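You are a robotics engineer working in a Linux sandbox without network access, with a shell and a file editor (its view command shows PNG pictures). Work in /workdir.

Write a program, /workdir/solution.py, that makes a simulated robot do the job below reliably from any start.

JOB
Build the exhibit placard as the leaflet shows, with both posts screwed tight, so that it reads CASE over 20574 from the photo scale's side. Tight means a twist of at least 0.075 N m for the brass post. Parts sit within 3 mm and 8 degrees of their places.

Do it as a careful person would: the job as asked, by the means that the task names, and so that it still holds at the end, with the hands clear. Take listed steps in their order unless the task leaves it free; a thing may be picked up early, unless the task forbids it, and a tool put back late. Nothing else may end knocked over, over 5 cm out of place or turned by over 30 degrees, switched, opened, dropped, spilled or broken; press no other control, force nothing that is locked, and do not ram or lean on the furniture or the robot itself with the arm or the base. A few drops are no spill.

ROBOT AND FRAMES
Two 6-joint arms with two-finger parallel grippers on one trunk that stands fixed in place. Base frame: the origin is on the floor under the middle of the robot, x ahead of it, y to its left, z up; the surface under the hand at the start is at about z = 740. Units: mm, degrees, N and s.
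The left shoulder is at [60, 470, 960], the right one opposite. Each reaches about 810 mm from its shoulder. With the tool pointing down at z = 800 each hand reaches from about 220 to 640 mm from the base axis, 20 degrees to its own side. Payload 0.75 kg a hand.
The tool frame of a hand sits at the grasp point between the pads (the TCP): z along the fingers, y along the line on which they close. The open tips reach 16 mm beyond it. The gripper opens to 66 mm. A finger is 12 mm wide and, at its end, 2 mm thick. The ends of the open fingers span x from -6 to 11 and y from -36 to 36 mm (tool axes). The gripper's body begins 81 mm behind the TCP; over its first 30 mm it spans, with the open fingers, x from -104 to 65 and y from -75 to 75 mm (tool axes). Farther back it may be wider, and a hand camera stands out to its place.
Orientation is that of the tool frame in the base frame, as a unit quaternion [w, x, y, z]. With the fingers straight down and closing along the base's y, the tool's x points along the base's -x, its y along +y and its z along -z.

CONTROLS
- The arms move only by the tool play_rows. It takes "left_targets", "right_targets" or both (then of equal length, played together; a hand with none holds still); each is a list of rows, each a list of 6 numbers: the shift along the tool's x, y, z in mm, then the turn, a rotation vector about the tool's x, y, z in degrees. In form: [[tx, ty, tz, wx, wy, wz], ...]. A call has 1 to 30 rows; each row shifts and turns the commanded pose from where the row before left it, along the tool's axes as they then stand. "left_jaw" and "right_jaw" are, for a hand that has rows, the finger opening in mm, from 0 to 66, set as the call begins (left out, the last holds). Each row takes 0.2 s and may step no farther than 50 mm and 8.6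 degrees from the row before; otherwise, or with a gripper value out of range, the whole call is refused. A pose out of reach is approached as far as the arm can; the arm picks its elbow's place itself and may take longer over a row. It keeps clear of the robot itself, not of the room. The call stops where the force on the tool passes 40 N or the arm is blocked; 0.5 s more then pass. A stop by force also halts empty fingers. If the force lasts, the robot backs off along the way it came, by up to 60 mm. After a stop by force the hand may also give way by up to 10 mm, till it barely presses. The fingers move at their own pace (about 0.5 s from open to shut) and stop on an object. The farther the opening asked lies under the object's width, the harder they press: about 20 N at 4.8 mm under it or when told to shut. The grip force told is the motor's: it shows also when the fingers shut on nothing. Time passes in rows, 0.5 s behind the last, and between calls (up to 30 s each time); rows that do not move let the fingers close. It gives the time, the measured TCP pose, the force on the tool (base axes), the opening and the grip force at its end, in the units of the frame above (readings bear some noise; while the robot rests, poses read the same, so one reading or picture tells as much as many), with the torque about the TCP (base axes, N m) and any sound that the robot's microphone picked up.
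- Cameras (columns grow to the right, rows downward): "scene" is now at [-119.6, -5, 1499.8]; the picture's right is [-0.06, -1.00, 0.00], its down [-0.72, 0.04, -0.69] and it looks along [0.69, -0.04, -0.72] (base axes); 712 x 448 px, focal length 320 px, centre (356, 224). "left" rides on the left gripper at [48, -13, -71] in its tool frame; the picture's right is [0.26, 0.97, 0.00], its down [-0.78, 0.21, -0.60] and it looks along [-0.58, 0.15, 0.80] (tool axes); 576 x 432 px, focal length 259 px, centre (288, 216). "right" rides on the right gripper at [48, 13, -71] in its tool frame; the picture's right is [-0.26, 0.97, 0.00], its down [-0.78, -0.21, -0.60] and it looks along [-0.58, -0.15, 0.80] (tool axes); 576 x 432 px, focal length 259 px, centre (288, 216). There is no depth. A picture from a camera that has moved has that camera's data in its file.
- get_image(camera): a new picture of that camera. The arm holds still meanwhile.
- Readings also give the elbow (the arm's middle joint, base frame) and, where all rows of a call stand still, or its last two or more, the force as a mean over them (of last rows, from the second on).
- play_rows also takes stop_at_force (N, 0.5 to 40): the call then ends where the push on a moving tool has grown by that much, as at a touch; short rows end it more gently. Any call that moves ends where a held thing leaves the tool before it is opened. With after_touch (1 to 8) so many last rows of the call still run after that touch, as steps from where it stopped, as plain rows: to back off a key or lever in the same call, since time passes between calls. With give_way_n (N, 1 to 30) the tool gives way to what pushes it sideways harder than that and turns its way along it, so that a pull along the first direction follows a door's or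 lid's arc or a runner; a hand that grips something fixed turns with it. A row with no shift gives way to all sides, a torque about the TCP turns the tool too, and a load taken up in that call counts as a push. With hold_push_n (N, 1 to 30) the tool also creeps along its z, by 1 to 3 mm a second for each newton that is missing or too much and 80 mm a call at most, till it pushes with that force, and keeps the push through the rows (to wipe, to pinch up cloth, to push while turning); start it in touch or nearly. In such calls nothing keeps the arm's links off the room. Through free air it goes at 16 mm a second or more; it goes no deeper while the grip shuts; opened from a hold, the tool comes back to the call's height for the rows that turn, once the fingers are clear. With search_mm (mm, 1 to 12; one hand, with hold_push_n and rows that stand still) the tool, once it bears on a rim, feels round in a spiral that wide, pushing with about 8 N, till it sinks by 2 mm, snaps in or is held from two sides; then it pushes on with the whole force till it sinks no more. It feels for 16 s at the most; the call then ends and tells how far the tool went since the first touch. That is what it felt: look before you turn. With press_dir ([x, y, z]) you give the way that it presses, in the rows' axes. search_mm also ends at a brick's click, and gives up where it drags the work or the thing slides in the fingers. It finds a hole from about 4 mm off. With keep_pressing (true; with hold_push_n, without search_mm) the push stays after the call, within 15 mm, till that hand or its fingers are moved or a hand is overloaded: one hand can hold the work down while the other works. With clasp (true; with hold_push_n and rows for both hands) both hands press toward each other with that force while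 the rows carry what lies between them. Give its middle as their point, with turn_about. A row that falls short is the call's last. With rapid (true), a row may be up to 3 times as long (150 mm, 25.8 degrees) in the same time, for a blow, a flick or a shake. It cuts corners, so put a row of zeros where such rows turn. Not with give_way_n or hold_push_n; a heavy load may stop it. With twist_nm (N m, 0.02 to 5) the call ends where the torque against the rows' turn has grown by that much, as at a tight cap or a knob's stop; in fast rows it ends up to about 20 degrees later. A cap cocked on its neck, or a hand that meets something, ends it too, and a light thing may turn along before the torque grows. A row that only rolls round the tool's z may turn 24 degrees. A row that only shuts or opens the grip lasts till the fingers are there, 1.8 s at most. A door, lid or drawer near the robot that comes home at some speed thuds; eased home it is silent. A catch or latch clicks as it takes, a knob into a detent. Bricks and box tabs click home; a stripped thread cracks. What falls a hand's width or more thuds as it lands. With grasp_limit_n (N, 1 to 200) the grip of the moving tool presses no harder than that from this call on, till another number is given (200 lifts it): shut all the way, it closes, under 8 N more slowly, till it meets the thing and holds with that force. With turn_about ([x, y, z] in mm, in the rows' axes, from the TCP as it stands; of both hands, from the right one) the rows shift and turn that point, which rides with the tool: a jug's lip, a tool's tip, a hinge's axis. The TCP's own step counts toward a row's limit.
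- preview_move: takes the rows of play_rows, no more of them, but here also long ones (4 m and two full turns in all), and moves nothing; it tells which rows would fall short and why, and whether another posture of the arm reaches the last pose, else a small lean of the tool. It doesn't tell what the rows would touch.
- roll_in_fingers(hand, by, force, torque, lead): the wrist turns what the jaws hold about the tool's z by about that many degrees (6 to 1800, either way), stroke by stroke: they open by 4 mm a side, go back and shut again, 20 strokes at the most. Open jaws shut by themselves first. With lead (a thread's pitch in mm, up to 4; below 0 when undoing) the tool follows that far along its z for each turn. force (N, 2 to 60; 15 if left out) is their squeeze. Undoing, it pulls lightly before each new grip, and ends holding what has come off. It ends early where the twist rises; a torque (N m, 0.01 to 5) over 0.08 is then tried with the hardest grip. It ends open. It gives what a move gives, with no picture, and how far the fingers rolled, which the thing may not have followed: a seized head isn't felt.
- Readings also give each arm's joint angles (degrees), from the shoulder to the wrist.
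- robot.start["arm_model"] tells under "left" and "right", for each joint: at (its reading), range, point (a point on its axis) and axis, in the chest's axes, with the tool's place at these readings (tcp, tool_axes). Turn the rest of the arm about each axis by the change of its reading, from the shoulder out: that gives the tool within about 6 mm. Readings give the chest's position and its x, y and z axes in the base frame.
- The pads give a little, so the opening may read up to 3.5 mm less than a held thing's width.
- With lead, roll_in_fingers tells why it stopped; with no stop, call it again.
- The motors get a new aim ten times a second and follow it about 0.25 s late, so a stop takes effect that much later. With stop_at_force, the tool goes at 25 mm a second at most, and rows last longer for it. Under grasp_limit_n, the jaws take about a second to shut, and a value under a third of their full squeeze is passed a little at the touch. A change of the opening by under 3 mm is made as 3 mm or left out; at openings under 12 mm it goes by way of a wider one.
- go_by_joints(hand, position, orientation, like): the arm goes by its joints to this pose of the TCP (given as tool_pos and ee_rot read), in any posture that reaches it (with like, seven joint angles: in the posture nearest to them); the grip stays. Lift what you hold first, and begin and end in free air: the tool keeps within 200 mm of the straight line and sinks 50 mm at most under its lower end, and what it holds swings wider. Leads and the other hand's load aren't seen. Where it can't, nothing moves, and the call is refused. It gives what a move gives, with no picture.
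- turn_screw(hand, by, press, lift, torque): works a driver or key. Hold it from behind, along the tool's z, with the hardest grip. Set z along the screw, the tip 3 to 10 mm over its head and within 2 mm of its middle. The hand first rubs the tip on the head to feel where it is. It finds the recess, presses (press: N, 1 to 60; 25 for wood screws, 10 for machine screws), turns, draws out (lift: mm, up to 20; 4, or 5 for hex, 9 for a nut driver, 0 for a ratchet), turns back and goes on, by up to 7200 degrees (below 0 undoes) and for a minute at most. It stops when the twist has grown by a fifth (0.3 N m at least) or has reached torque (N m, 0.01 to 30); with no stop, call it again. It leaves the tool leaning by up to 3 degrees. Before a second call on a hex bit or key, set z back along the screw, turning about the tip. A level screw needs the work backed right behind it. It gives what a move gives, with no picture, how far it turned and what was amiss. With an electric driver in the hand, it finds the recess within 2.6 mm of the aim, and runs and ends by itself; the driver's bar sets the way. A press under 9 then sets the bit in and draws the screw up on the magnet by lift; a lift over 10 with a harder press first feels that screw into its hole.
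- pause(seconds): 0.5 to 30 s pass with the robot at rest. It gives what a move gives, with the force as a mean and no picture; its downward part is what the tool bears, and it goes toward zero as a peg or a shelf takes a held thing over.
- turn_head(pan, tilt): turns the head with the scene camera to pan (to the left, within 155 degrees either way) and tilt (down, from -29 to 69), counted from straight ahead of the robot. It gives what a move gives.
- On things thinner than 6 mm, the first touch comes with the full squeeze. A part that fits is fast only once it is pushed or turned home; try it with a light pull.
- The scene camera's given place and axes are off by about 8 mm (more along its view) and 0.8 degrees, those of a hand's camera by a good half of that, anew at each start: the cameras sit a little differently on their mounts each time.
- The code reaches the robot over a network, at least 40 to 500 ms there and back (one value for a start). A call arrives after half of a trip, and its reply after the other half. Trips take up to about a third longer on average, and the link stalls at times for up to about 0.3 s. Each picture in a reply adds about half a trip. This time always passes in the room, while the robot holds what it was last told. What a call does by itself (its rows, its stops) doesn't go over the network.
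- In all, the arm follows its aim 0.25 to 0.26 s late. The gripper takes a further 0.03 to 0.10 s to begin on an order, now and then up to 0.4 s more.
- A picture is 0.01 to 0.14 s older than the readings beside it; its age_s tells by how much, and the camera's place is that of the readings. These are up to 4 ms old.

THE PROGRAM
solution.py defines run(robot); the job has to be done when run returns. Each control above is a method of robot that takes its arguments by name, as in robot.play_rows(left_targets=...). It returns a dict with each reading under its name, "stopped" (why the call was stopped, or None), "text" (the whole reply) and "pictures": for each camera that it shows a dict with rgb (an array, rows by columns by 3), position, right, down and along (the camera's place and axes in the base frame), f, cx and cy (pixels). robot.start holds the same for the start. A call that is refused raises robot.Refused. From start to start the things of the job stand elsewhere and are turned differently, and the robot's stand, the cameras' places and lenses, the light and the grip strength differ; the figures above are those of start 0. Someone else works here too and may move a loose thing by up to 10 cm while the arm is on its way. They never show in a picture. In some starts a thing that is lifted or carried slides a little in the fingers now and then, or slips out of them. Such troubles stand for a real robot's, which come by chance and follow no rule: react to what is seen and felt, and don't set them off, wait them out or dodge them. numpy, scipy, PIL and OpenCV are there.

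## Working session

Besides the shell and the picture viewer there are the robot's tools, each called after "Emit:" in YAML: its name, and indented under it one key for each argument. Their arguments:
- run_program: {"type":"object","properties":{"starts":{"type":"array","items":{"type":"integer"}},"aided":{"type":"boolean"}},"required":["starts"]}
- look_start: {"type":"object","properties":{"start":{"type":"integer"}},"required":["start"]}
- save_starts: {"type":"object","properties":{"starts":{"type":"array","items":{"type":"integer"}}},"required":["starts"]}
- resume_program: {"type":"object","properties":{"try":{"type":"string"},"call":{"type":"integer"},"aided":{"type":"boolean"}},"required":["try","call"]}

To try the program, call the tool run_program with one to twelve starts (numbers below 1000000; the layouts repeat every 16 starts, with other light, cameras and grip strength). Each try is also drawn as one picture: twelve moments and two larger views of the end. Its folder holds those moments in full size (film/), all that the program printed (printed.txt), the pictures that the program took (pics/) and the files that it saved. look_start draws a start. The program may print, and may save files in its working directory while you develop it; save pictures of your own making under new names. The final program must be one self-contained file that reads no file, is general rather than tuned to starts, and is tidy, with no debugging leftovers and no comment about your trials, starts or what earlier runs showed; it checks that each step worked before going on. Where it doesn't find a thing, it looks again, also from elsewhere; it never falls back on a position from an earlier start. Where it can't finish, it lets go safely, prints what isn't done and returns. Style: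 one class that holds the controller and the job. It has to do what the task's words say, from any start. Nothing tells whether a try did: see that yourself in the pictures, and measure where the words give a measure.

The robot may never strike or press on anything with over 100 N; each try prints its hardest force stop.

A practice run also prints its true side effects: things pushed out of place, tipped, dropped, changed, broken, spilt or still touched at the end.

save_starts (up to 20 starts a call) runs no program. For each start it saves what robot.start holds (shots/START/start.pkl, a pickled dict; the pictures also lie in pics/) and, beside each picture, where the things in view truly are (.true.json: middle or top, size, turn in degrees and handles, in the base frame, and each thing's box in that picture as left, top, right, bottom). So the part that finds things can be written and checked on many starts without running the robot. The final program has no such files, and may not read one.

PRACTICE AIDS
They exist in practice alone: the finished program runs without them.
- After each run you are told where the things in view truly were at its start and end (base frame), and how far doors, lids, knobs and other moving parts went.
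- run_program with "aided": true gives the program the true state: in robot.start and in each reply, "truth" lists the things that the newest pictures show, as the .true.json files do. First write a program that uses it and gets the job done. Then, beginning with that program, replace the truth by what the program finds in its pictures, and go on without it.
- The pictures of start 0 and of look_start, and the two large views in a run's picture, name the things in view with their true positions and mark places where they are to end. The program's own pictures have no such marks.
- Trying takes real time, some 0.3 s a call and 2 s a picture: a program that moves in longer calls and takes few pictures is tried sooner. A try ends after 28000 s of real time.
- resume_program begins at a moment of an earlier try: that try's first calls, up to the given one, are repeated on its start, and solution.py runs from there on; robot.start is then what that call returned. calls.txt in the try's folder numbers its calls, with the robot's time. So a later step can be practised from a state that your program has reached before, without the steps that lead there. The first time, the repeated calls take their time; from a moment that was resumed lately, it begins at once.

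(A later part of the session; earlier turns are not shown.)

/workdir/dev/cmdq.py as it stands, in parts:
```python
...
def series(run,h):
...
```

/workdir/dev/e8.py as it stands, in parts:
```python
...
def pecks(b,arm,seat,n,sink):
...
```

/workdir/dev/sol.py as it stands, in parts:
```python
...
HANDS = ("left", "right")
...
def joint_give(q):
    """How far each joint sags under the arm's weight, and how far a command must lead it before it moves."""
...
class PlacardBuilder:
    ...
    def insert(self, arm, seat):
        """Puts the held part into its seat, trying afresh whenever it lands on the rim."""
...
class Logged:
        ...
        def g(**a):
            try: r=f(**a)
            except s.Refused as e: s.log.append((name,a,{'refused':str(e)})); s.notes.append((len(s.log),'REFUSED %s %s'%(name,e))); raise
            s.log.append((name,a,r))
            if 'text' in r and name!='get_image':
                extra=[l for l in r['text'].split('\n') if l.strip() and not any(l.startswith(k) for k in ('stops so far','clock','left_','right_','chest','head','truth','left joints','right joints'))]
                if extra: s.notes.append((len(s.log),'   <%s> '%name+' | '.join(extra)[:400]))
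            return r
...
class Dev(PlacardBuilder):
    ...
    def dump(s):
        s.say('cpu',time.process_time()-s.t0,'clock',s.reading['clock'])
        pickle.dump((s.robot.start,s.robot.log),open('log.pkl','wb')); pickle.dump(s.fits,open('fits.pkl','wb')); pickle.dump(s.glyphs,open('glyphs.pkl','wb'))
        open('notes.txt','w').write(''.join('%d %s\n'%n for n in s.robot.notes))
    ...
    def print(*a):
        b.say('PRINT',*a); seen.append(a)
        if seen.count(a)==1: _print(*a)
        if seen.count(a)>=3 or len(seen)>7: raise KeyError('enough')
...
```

```bash
cd /workdir && cat dev/cmdq.py dev/sagfit2.py; cat dev/offplan.py dev/lay.py dev/sub.py; nproc; free -g | head -2
```

```text
# python3 dev/cmdq.py RUN a b hand : commanded against measured joints
import sys,pickle; sys.path.insert(0,'/workdir/dev')
from sol import *
def series(run,h):
    st,log=pickle.load(open(f'/workdir/runs/{run}/log.pkl','rb')); sh=shift(*np.round(st['chest position'])+[60,470*SIDE[h],0]); C=None; f=-SIDE[h]; out=[]
    for n,(name,a,r) in enumerate(log,1):
        if 'refused' in r or name=='get_image': continue
        P=lambda p,o:pose(Rotation.from_quat([*o[1:],o[0]]).as_matrix(),p)
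        if name=='go_by_joints' and a['hand']==h: C=P(a['position'],a['orientation'])
        elif name=='play_rows' and h+'_targets' in a and C is not None:
            for row in a[h+'_targets']: C=C@twist(row)
            if r['stopped'] or 'out of reach' in r['text']: C=P(r[h+'_tool_pos'],r[h+'_ee_rot']); out.append((n,None,None,None)); continue
            out.append((n,inverse(inv(sh)@C),np.delete(r[h+'_joint angles'],2)*[f,1,1,f,1,f],r[h+'_joint angles'][2]))
    return out
if __name__=='__main__':
  for n,c,q,j3 in series(sys.argv[1],sys.argv[4]):
    if int(sys.argv[2])<=n<=int(sys.argv[3]): print(n,'stop' if c is None else '%s %s %s sag %s'%(np.round(c,1),np.round(q-c,2),j3,np.round(joint_give(q)[0][1:3],2)))
from sagfit import *
D=[]
for run,upto in (('014_start0',35),('014_start7',99),('013_start0',37),('013_start12',37),('012_start13',37),('011_start12',37),('011_start13',37),('010_start0',33),('010_start7',33),('010_start12',33),('014_start12',35)): D+=data(run,upto)
q=np.array([d[2] for d in D]); c=np.array([d[3] for d in D]); dq=np.array([d[4] for d in D]); F=link_frames(q)
for j in range(6):
    ax=F[j][:,:3,:3]@LINKS[j][0]; tq=lambda P:np.einsum('ni,ni->n',np.cross(P-F[j][:,:3,3],-Z),ax)/100
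    k=abs(dq[:,j])>1.5; wrist=F[4][:,:3,3]; com=apply(F[6],[0,0,-120.]); sg=np.sign(dq[:,j])
    if j==1: g=.5*tq(com)+.25*tq(wrist)+.4*tq(F[2][:,:3,3])
    elif j==2: g=.6*tq(com)+.4*tq(wrist)
    else: g=tq(com)
    cols=[sg,np.ones(len(q))]+([g,sg*abs(g)] if 0<j<5 else [])
    A=np.array(cols).T[k]; y=(q-c)[k,j]; w=np.ones(len(y))
    for it in range(10): s=np.linalg.lstsq(A*w[:,None],y*w,rcond=None)[0]; w=1/np.sqrt(1+((A@s-y)/.15)**2)
    print('j',j,k.sum(),np.round(s,3),'mad %.2f'%np.median(abs(A@s-y)),'g range',np.round([g.min(),g.max()],1))
# runs work() without the robot: python3 dev/offplan.py [n ...]; n>=16 reshuffles layout n%16
import sys,pickle,time,os; os.environ['OMP_NUM_THREADS']=os.environ['OPENBLAS_NUM_THREADS']='1'; sys.path.insert(0,'/workdir/dev')
from sol import *
from lay import things
from multiprocessing import Pool
class Fake:
    Refused=Exception
    def __init__(s,st): s.start=st
class Off(Dev):
    out=None
    def plan(s,part,seat,*a,**k):
        h=PlacardBuilder.plan(s,part,seat,*a,**k); lean=np.degrees(np.arctan2(h.grip[2,0],-h.grip[2,2]))
        s.txt+=('!' if 'avoid' in k else '?' if k else '')+'%s:%s%d%+.0f/%.0f'%(part.kind[0],h.arm.hand[0].upper(),h.width,lean,norm(untwist(inv(h.grip)@h.approach)[3:]))
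        s.txt+='(%.1f,%.1f) '%(h.take,h.give) if h.station is None else '(%.1f)'%h.take+('^' if h.aloft else '>')+('%.0f'%tilt(h.station) if tilt(h.station)>5 else '')
        s.worst=max(s.worst,h.take+(h.give if h.station is None else 0)+9*bool(k)); return h
    def pick(s,part,h):
        for a in s.arms.values(): a.held=None
        s.attach(part,h.arm,inv(h.grip),[1]*6); h.arm.gap=h.arm.width=h.width; h.arm.held=part
    def travel(s,arm,T,*a,**k): arm.q=s.joints_for(arm,T)
    def check_hold(s,*a): pass
    def set_down(s,arm,T): s.attach(arm.held,None,T,[1]*6); arm.held=None
    def do(s,part,seat):
        arm=s.fetch(part,s.entry(part,seat)); arm.held=None; s.attach(part,seat.parent,seat.T@shift(z=-4*(part.kind=='post')),[1]*6); part.placed=True; part.twist=1
        if part.kind=='post': s.plan_stroke(part,seat)
        s.out.append(s.txt if s.worst>5.5 or s.verbose else part.kind[0]+'>' if '>' in s.txt or '^' in s.txt else ''); s.txt=''; s.worst=0
def setup(n):
    b=Off(Fake(pickle.load(open(f'/workdir/shots/{n%16}/start.pkl','rb')))); b.from_truth(things(n%16)); rng=np.random.default_rng(n); b.out=[]; b.txt=''; b.worst=0; b.verbose=False
    y0=b.where(b.base)[1,3]; b.kits=moved(shift(y=y0),KITS); b.area=WORK_AREA+[0,y0]
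    if n>=16:
        dx,dy=rng.uniform(-20,20),rng.uniform(-100,85)-y0; b.kits=moved(shift(y=dy),b.kits)
        for p in b.parts: p.link.value=shift(dx,dy)@p.link.value
        pool=[(t['centre'][0],t['centre'][1]-[u for u in things(m) if u['name']=='placard base'][0]['centre'][1]) for m in range(16) for t in things(m) if t['name'].endswith('r tile')]
        tiles=[p for p in b.parts if p.kind in TILES]
        for t in tiles: t.found=False
        for t in tiles:
            while True:
                x,y=pool[rng.integers(len(pool))]+rng.normal(size=2)*15; T=shift(x,y+y0+dy,TABLE)@turn(Z,rng.uniform(0,360))
                if clearance((T@t.shape.solid[0])[None],t.shape.solid[1],b.part_solids())[0]>14: break
            t.found=True; t.link.value=T
    for k in TILES:
        for t,i in zip(b.every(k),rng.permutation(len(TEXT[k]))): t.marks=np.zeros((len(TEXT[k]),4)); t.marks[i,0]=1
    b.note_parts(); return b
def one(n):
    b=setup(n); t0=time.process_time()
    try: b.work()
    except Setback as e: b.out.append(b.txt+' FAIL '+str(e))
    return '%d %s cpu %.0f'%(n,' '.join(filter(None,b.out)),time.process_time()-t0)
if __name__=='__main__':
    for r in Pool(os.cpu_count()).imap(one,list(map(int,sys.argv[1:])) or range(16)): print(r,flush=True)
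import json,numpy as np,glob
def things(s):
    out={}
    for f in sorted(glob.glob(f'/workdir/shots/{s}/pics/*.true.json')):
        for t in json.load(open(f))['things']: out[(t['name'],tuple(t['centre']))]=t
    return list(out.values())
if __name__=='__main__':
  for s in range(16):
    T=things(s); g=lambda n:[t for t in T if t['name']==n]
    B=g('placard base')[0]; a=np.radians(B['yaw']); ex=np.array([np.cos(a),np.sin(a)]); ey=np.array([-ex[1],ex[0]]); c=np.array(B['centre'][:2])
    d=lambda p:'%d/%d'%(np.hypot(p[0]-60,p[1]-470),np.hypot(p[0]-60,p[1]+470))
    f=lambda t:'(%d,%d,%d)%s'%(t['centre'][0],t['centre'][1],t['yaw'],d(t['centre']))
    print(s,'base',f(B),'holes',d(c-138*ex+20*ey),d(c+138*ex+20*ey),'posts',[f(t) for t in g('brass post')],'title',[f(t) for t in g('title bar')],'rail',[f(t) for t in g('letter rail')],'ntiles',len(g('number tile'))+len(g('letter tile')),'far',max(min(map(int,d(t['centre']).split('/'))) for t in g('number tile')+g('letter tile')))
  print({t['name'] for s in range(16) for t in things(s)})
def sub(p,*pairs):
    p='/workdir/'+p; s=open(p).read()
    for a,b in pairs:
        assert a in s,(p,a); s=s.replace(a,b)
    open(p,'w').write(s)
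def cut(p,a,b,new):
    p='/workdir/'+p; s=open(p).read(); i=s.index(a); j=s.index(b,i) if b else len(s); open(p,'w').write(s[:i]+new+s[j:])
2
               total        used        free      shared  buff/cache   available
Mem:               3           0           2           0           0           3
```

```bash
cd /workdir && cat > dev/fric.py <<'E'
import sys,pickle; sys.path.insert(0,'/workdir/dev')
from cmdq import *
import os
def load(run,h):
    f=f'/tmp/ser_{run}_{h}.pkl'
    if not os.path.exists(f): pickle.dump([(n,c,q) for n,c,q,_ in series(run,h)],open(f,'wb'))
    return pickle.load(open(f,'rb'))
if __name__=='__main__':
  for run in ['022_start%d'%s for s in (19,20,22,23,24,25,26,27)]:
    for h in HANDS:
        S=load(run,h); D=[(b[1],b[2],b[2]-a[2]) for a,b in zip(S,S[1:]) if a[1] is not None and b[1] is not None]
        c,q,dq=map(np.array,zip(*D)); G=[joint_give(x) for x in q]; sag=np.array([g[0] for g in G]); fr=np.array([g[1] for g in G]); e=q-c-sag; out=[]
        for j in range(6):
            txt=''
            for k in (abs(dq[:,j])>2,(abs(dq[:,j])>.25)&(abs(dq[:,j])<1.2)):
                A=np.c_[np.ones(k.sum()),-np.sign(dq[k,j])*fr[k,j]]; y=e[k,j]; w=np.ones(len(y))
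                for it in range(10): s=np.linalg.lstsq(A*w[:,None],y*w,rcond=None)[0]; w=1/np.sqrt(1+((A@s-y)/.15)**2)
                txt+='%+.1f x%.1f~%.2f '%(*s,np.median(abs(A@s-y)))
            out.append(txt)
        print(run[9:],h[0],'| '.join(out[:3]+out[4:5]))
E
python3 dev/fric.py
```

```text
19 l +0.1 x0.7~0.15 +0.0 x1.1~0.05 | -0.1 x1.0~0.13 -0.3 x1.2~0.36 | +0.1 x0.9~0.18 +0.0 x0.4~0.21 | -0.3 x0.9~0.18 -0.1 x-0.5~0.25 
19 r +0.0 x1.3~0.08 +0.0 x1.5~0.08 | +0.2 x1.1~0.18 +0.0 x0.7~0.16 | -0.2 x1.0~0.23 -0.4 x0.8~0.20 | -0.0 x1.0~0.17 +0.1 x0.4~0.22 
20 l -0.0 x0.8~0.07 +0.0 x0.8~0.04 | -0.1 x1.0~0.21 -0.1 x0.9~0.33 | +0.1 x0.9~0.25 -0.1 x0.1~0.29 | -0.2 x0.8~0.15 -0.2 x-1.8~0.19 
20 r +0.0 x1.1~0.10 +0.0 x0.7~0.11 | -0.1 x1.0~0.25 -0.3 x0.5~0.45 | -0.3 x0.6~0.44 -0.0 x0.3~0.49 | -0.1 x1.0~0.23 +0.1 x-1.5~0.32 
22 l -0.1 x1.4~0.13 -0.1 x1.5~0.16 | -0.1 x0.9~0.13 -0.2 x0.9~0.34 | +0.0 x1.2~0.30 -0.4 x0.6~0.36 | -0.0 x1.1~0.19 -0.1 x-0.7~0.22 
22 r +0.1 x1.5~0.24 +0.3 x1.6~0.25 | -0.1 x1.1~0.14 -0.1 x0.9~0.14 | +0.0 x1.0~0.20 -0.1 x0.3~0.34 | -0.1 x2.1~0.26 -0.0 x-0.4~0.23 
23 l -0.1 x1.2~0.14 -0.1 x1.1~0.09 | -0.0 x1.0~0.20 +0.0 x0.8~0.29 | -0.0 x1.1~0.16 -0.1 x1.1~0.41 | -0.1 x0.3~0.19 -0.1 x-0.0~0.25 
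23 r +0.0 x1.3~0.05 +0.0 x1.4~0.08 | +0.1 x1.1~0.18 +0.2 x1.0~0.16 | +0.0 x1.1~0.17 -0.0 x0.7~0.25 | -0.0 x0.7~0.14 +0.1 x-1.0~0.19 
24 l +0.1 x1.3~0.20 +0.3 x1.1~0.12 | +0.2 x1.1~0.28 +0.2 x0.7~0.23 | -0.3 x0.5~0.39 -0.5 x1.0~0.30 | +0.0 x0.4~0.24 +0.2 x-0.4~0.29 
24 r -0.0 x1.1~0.09 +0.0 x1.2~0.08 | +0.1 x1.1~0.20 -0.3 x0.6~0.39 | +0.1 x1.5~0.28 -0.1 x0.3~0.33 | +0.0 x-0.0~0.20 -0.0 x-1.0~0.23 
25 l +0.0 x1.4~0.12 +0.3 x0.7~0.12 | +0.2 x1.0~0.18 +0.1 x0.9~0.20 | -0.5 x0.8~0.38 -0.3 x0.9~0.25 | +0.1 x0.9~0.23 +0.0 x0.3~0.30 
25 r +0.0 x1.0~0.08 -0.0 x0.9~0.03 | +0.0 x1.0~0.14 +0.1 x0.8~0.20 | -0.1 x1.1~0.18 -0.1 x0.8~0.23 | -0.1 x1.1~0.14 +0.1 x-0.5~0.23 
26 l -0.3 x2.0~0.18 -0.5 x1.8~0.09 | +0.3 x1.0~0.22 +0.2 x0.7~0.21 | -0.0 x1.0~0.21 -0.2 x0.9~0.34 | +0.0 x0.9~0.19 +0.1 x0.4~0.27 
26 r -0.1 x1.4~0.11 -0.1 x1.3~0.04 | -0.0 x1.0~0.30 +0.0 x0.6~0.45 | -0.4 x-0.2~0.56 -0.3 x0.3~0.60 | -0.0 x-0.0~0.27 +0.2 x-1.4~0.40 
27 l -0.0 x1.4~0.07 -0.0 x1.1~0.07 | +0.0 x1.0~0.14 -0.1 x0.9~0.12 | +0.1 x0.9~0.23 +0.1 x0.4~0.26 | -0.1 x0.6~0.16 -0.1 x-0.6~0.17 
27 r +0.0 x1.0~0.08 -0.0 x1.4~0.07 | +0.0 x1.1~0.12 -0.0 x0.8~0.12 | +0.0 x1.2~0.15 -0.2 x0.6~0.14 | -0.0 x0.5~0.11 +0.0 x-0.8~0.19 
```

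```bash
cd /workdir && python3 dev/cmdq.py 022_start20 440 481 right | cut -c1-140
```

```text
440 [ 36.2  57.5  35.3   8.4  77.7 -36. ] [ 0.08  1.43  0.64 -0.27 -0.38 -0.3 ] 0.0 sag [1.5  0.52]
441 [40.5 58.3 35.5 -4.4 76.9 42.3] [-0.27 -0.23  2.09 -0.3  -0.95 -0.48] 0.0 sag [1.5  0.52]
442 [40.5 58.3 35.5 -4.4 76.9 42.3] [-0.17 -0.13  1.99 -0.3  -0.85 -0.38] 0.0 sag [1.5  0.52]
443 [ 36.   58.9  34.    8.5  78.3 -36.2] [ 0.28  0.09  1.91 -0.46 -0.8   0.12] 0.0 sag [1.5  0.52]
445 [ 36.1  58.8  34.3   8.5  78.1 -36. ] [ 0.24  0.42  1.08 -0.37 -0.06 -0.17] 0.0 sag [1.5  0.52]
446 [ 36.   58.9  34.    8.5  78.2 -36.1] [ 0.27  0.39  1.44 -0.41 -0.16 -0.15] 0.0 sag [1.5  0.52]
447 [ 36.   59.   33.6   8.5  78.3 -36.1] [ 0.27  0.68  1.26 -0.21 -0.66 -0.15] 0.0 sag [1.51 0.52]
448 [ 36.   56.9  33.6   8.1  78.6 -36. ] [ 0.27  1.78  1.27 -0.36 -0.22 -0.15] 0.0 sag [1.5  0.52]
449 [ 36.3  57.8  34.    8.   78.6 -35.8] [ 0.05  0.94  0.77 -0.44 -0.01 -0.37] 0.0 sag [1.5  0.52]
450 [ 36.3  57.8  34.    8.   78.6 -35.8] [ 0.05  0.94  0.77 -0.24 -0.11 -0.37] 0.0 sag [1.5  0.52]
451 stop
452 [40.2 57.9 36.4 -4.7 77.2 38.7] [-0.06 -0.04  0.33  0.08 -0.15 -0.38] 0.0 sag [1.5  0.52]
453 [ 36.   59.4  33.6   8.4  78.6 -36. ] [ 0.09 -0.7   0.8   0.26 -0.07 -0.26] 0.0 sag [1.5  0.52]
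455 [ 36.6  61.7  35.3   8.3  75.  -36.1] [-0.44 -0.45 -0.25  0.4   0.36 -0.49] 0.0 sag [1.51 0.52]
456 [ 36.9  62.1  36.1   7.9  74.7 -35.6] [-0.45 -0.41 -0.55  0.37  0.36 -0.75] 0.0 sag [1.51 0.52]
457 [ 36.9  62.1  36.4   7.8  74.6 -35.5] [-0.39 -0.81  0.21  0.31 -0.83 -0.77] 0.0 sag [1.51 0.52]
458 [ 36.9  62.1  34.9   7.8  75.5 -35.5] [-0.4  -0.32 -0.03  0.29  0.6  -0.57] 0.0 sag [1.51 0.52]
459 [ 36.7  61.2  35.2   7.9  75.9 -35.7] [-0.18  0.33  0.81  0.09 -0.78 -0.39] 0.0 sag [1.51 0.52]
460 [ 36.7  61.2  35.2   7.9  75.9 -35.7] [-0.28  0.33  0.81  0.09 -0.78 -0.49] 0.0 sag [1.51 0.52]
461 [38.9 57.6 41.8  0.6 69.9  7.9] [-0.35  0.97  0.05  0.34  0.12 -1.41] 0.0 sag [1.5  0.52]
462 [38.9 57.6 41.8  0.6 69.9  7.9] [-0.35  0.97  0.05  0.44  0.12 -0.91] 0.0 sag [1.5  0.52]
463 [ 36.4  62.1  35.7   8.   74.8 -36.2] [ 0.29 -0.35 -0.21 -0.17  0.41  0.13] 0.0 sag [1.51 0.52]
465 [ 36.4  62.1  36.6   8.1  74.5 -36.3] [ 0.23 -0.27 -1.    0.43  0.35 -0.07] 0.0 sag [1.51 0.52]
466 [ 36.2  62.1  36.6   7.7  74.5 -36.3] [ 0.36 -0.37 -0.98  0.65  0.35 -0.09] 0.0 sag [1.51 0.52]
467 [ 36.1  62.   36.6   7.7  74.6 -36.3] [ 0.52 -0.34 -0.98  0.49  0.54 -0.19] 0.0 sag [1.51 0.52]
468 [ 35.9  62.   36.6   7.7  74.5 -36.3] [ 0.69 -0.24 -0.97  0.52  0.55 -0.27] 0.0 sag [1.51 0.52]
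469 [ 36.1  61.1  35.9   7.8  74.6 -36.1] [ 0.05  0.67 -0.27  0.23  0.   -0.47] 0.0 sag [1.51 0.52]
470 [ 36.1  61.1  35.9   7.8  74.6 -36.1] [ 0.15  0.57 -0.27  0.43  0.4  -0.47] 0.0 sag [1.51 0.52]
471 [38.1 57.8 41.5  0.5 69.5  7.6] [ 0.26  1.13 -0.32  0.38  0.29 -0.87] 0.0 sag [1.5  0.52]
472 [38.1 57.8 41.5  0.5 69.5  7.6] [ 0.26  0.93 -0.12  0.28  0.09 -0.77] 0.0 sag [1.5  0.52]
473 [ 35.8  62.1  35.7   7.8  74.6 -36.2] [ 0.24 -0.41  0.08  0.01  0.18  0.01] 0.0 sag [1.51 0.52]
475 [ 36.1  62.2  35.5   7.8  74.6 -36.5] [-0.13 -0.42 -0.12  0.16  0.3   0.01] 0.0 sag [1.51 0.52]
476 [ 36.5  62.2  36.3   8.   74.6 -36.7] [-0.51 -0.25 -1.32  0.05  0.61  0.1 ] 0.0 sag [1.51 0.52]
477 [ 36.9  62.3  36.3   8.1  74.2 -36.7] [-0.78 -0.16 -1.32 -0.07  0.58  0.07] 0.0 sag [1.51 0.52]
478 [ 37.1  60.3  36.3   8.   74.2 -36.7] [-0.39  1.77 -2.02  0.09  1.04 -0.33] 0.0 sag [1.52 0.52]
479 [ 36.9  61.2  34.6   7.9  74.4 -36.5] [-0.2   0.76 -0.37  0.17  0.47 -0.47] 0.0 sag [1.52 0.52]
480 [ 36.9  61.2  34.6   7.9  74.4 -36.5] [-0.    1.06 -1.47  0.27  0.97 -0.47] 0.0 sag [1.52 0.52]
481 [ 36.9  61.2  34.6   7.9  74.4 -36.5] [-0.    1.06 -1.47  0.17  0.57 -0.47] 0.0 sag [1.52 0.52]
```

```bash
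cd /workdir && for s in 19 22 23 24 25 26 27; do echo "== $s"; grep "WIND\|SCREWED\|>> screw" runs/022_start$s/notes.txt | awk '{ if ($2=="WIND") printf "%s%s:%s ", ($5==11?"c":""), $6,$7; else if ($2==">>") printf "\n"; }' | sed 's/:0\././g; s/:None/:N/g' | cut -c1-420; echo; done
```

```text
== 19

320.04 320.03 320.06 320.1 320.1 96:N c40.16 c40.2 c40.15 
320.07 320.11 320.09 320.11 320.14 320.13 320.11 320.12 c40.1 c40.18 c40.17 c40.17 c40.15 c40.17 c40.14 
96:N 48:N c40.13 c40.13 c40.09 

== 22

320.08 320.1 320.1 320.11 320.15 320.18 280:N c40.12 c40:-0.01 c40.14 c40.1 c40.14 c40.18 c40.18 
328.12 328.1 328.08 328.05 136:N c40.19 c40.27 c40.21 
8:N 32:N c40.2 c40.19 c40.15 

== 23

328.1 328.07 328.08 328.05 120:N c40.24 c40.21 c40.22 
320.05 320.05 320.04 320.06 160:N c40.26 c40.25 c40.26 

== 24

328.07 328.1 328.13 328.09 120:N c40.24 c40.25 c40.22 
328.05 328.08 328.08 328.07 112:N c40.25 c40.13 c40.25 

== 25

328.08 328.03 328.1 328.06 112:N c40.24 c40.2 c40.18 
328.1 328.11 328.07 328.13 120:N c40.21 c40.23 c40.23 

== 26

328.03 328.07 328.08 328.03 120:N c40.28 c40.26 c40.27 
88.05 88.08 88.06 88.08 88.1 88.1 88.1 88.07 88.04 88.09 88.09 88.07 88.09 88.1 88.05 88.08 16:N 
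8:N c40.21 
c8:N c40.12 c40.03 c40:-0.02 c40.12 

== 27

328.09 328.07 328.12 328.1 128:N c40.21 c40.17 c40.24 
328.09 328.09 328.05 328.03 120:N c40.15 c40.16 c40.1 
```

```bash
cd /workdir && cat > dev/pecks.py <<'E'
# python3 dev/pecks.py BATCH : pecks against elbow angle
import sys,glob,pickle,re,numpy as np,collections
rows=[]
for d in sorted(glob.glob('/workdir/runs/%s_*'%sys.argv[1])):
    st,log=pickle.load(open(d+'/log.pkl','rb')); cur=None
    for l in open(d+'/notes.txt'):
        w=l.split()
        if len(w)>2 and w[1]=='PLAN' and 'station' not in l: cur=dict(kind=w[2],hand=w[4],lean=int(w[w.index('lean')+1]),give=float(w[w.index('give')+1]),n=0); rows.append(cur)
        if len(w)>2 and w[1]=='PECK':
            cur['n']+=1; k=int(w[0])-1
            while cur['hand']+'_joint angles' not in log[k][2]: k-=1
            cur['elbow']=log[k][2][cur['hand']+'_joint angles'][3]
for kind in (('number','letter'),('post',),('rail',),('title',),('scale',)):
    R=sorted([r for r in rows if r['kind'] in kind and r['n']],key=lambda r:r['elbow']); print(kind[0],' '.join('%d:%d'%(r['elbow'],r['n']) for r in R))
E
python3 dev/pecks.py 022
```

```text
number 33:2 36:1 36:1 39:1 40:3 40:1 42:1 43:1 43:1 43:1 43:1 44:1 45:1 45:1 45:1 46:1 46:1 46:2 46:1 46:2 47:6 47:1 47:1 48:1 48:1 49:1 49:1 49:2 49:1 49:1 50:1 50:1 50:1 51:1 51:2 51:1 52:1 52:2 53:1 53:1 53:1 54:1 54:3 54:2 54:1 55:1 55:1 55:1 55:1 55:1 55:1 56:1 57:1 57:2 57:1 60:1 60:1 62:1 67:1 71:1 83:1
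post 39:1 46:1 47:1 49:4 53:1 54:1 56:2 58:2 62:1 63:1 78:2 82:1 89:1 91:1 95:1 116:1
rail 53:1 54:1 57:1 57:1 59:1 59:1 60:1
title 50:1 70:1 71:5 73:1 75:1
scale 53:1 59:1 67:1 73:2 76:1
```

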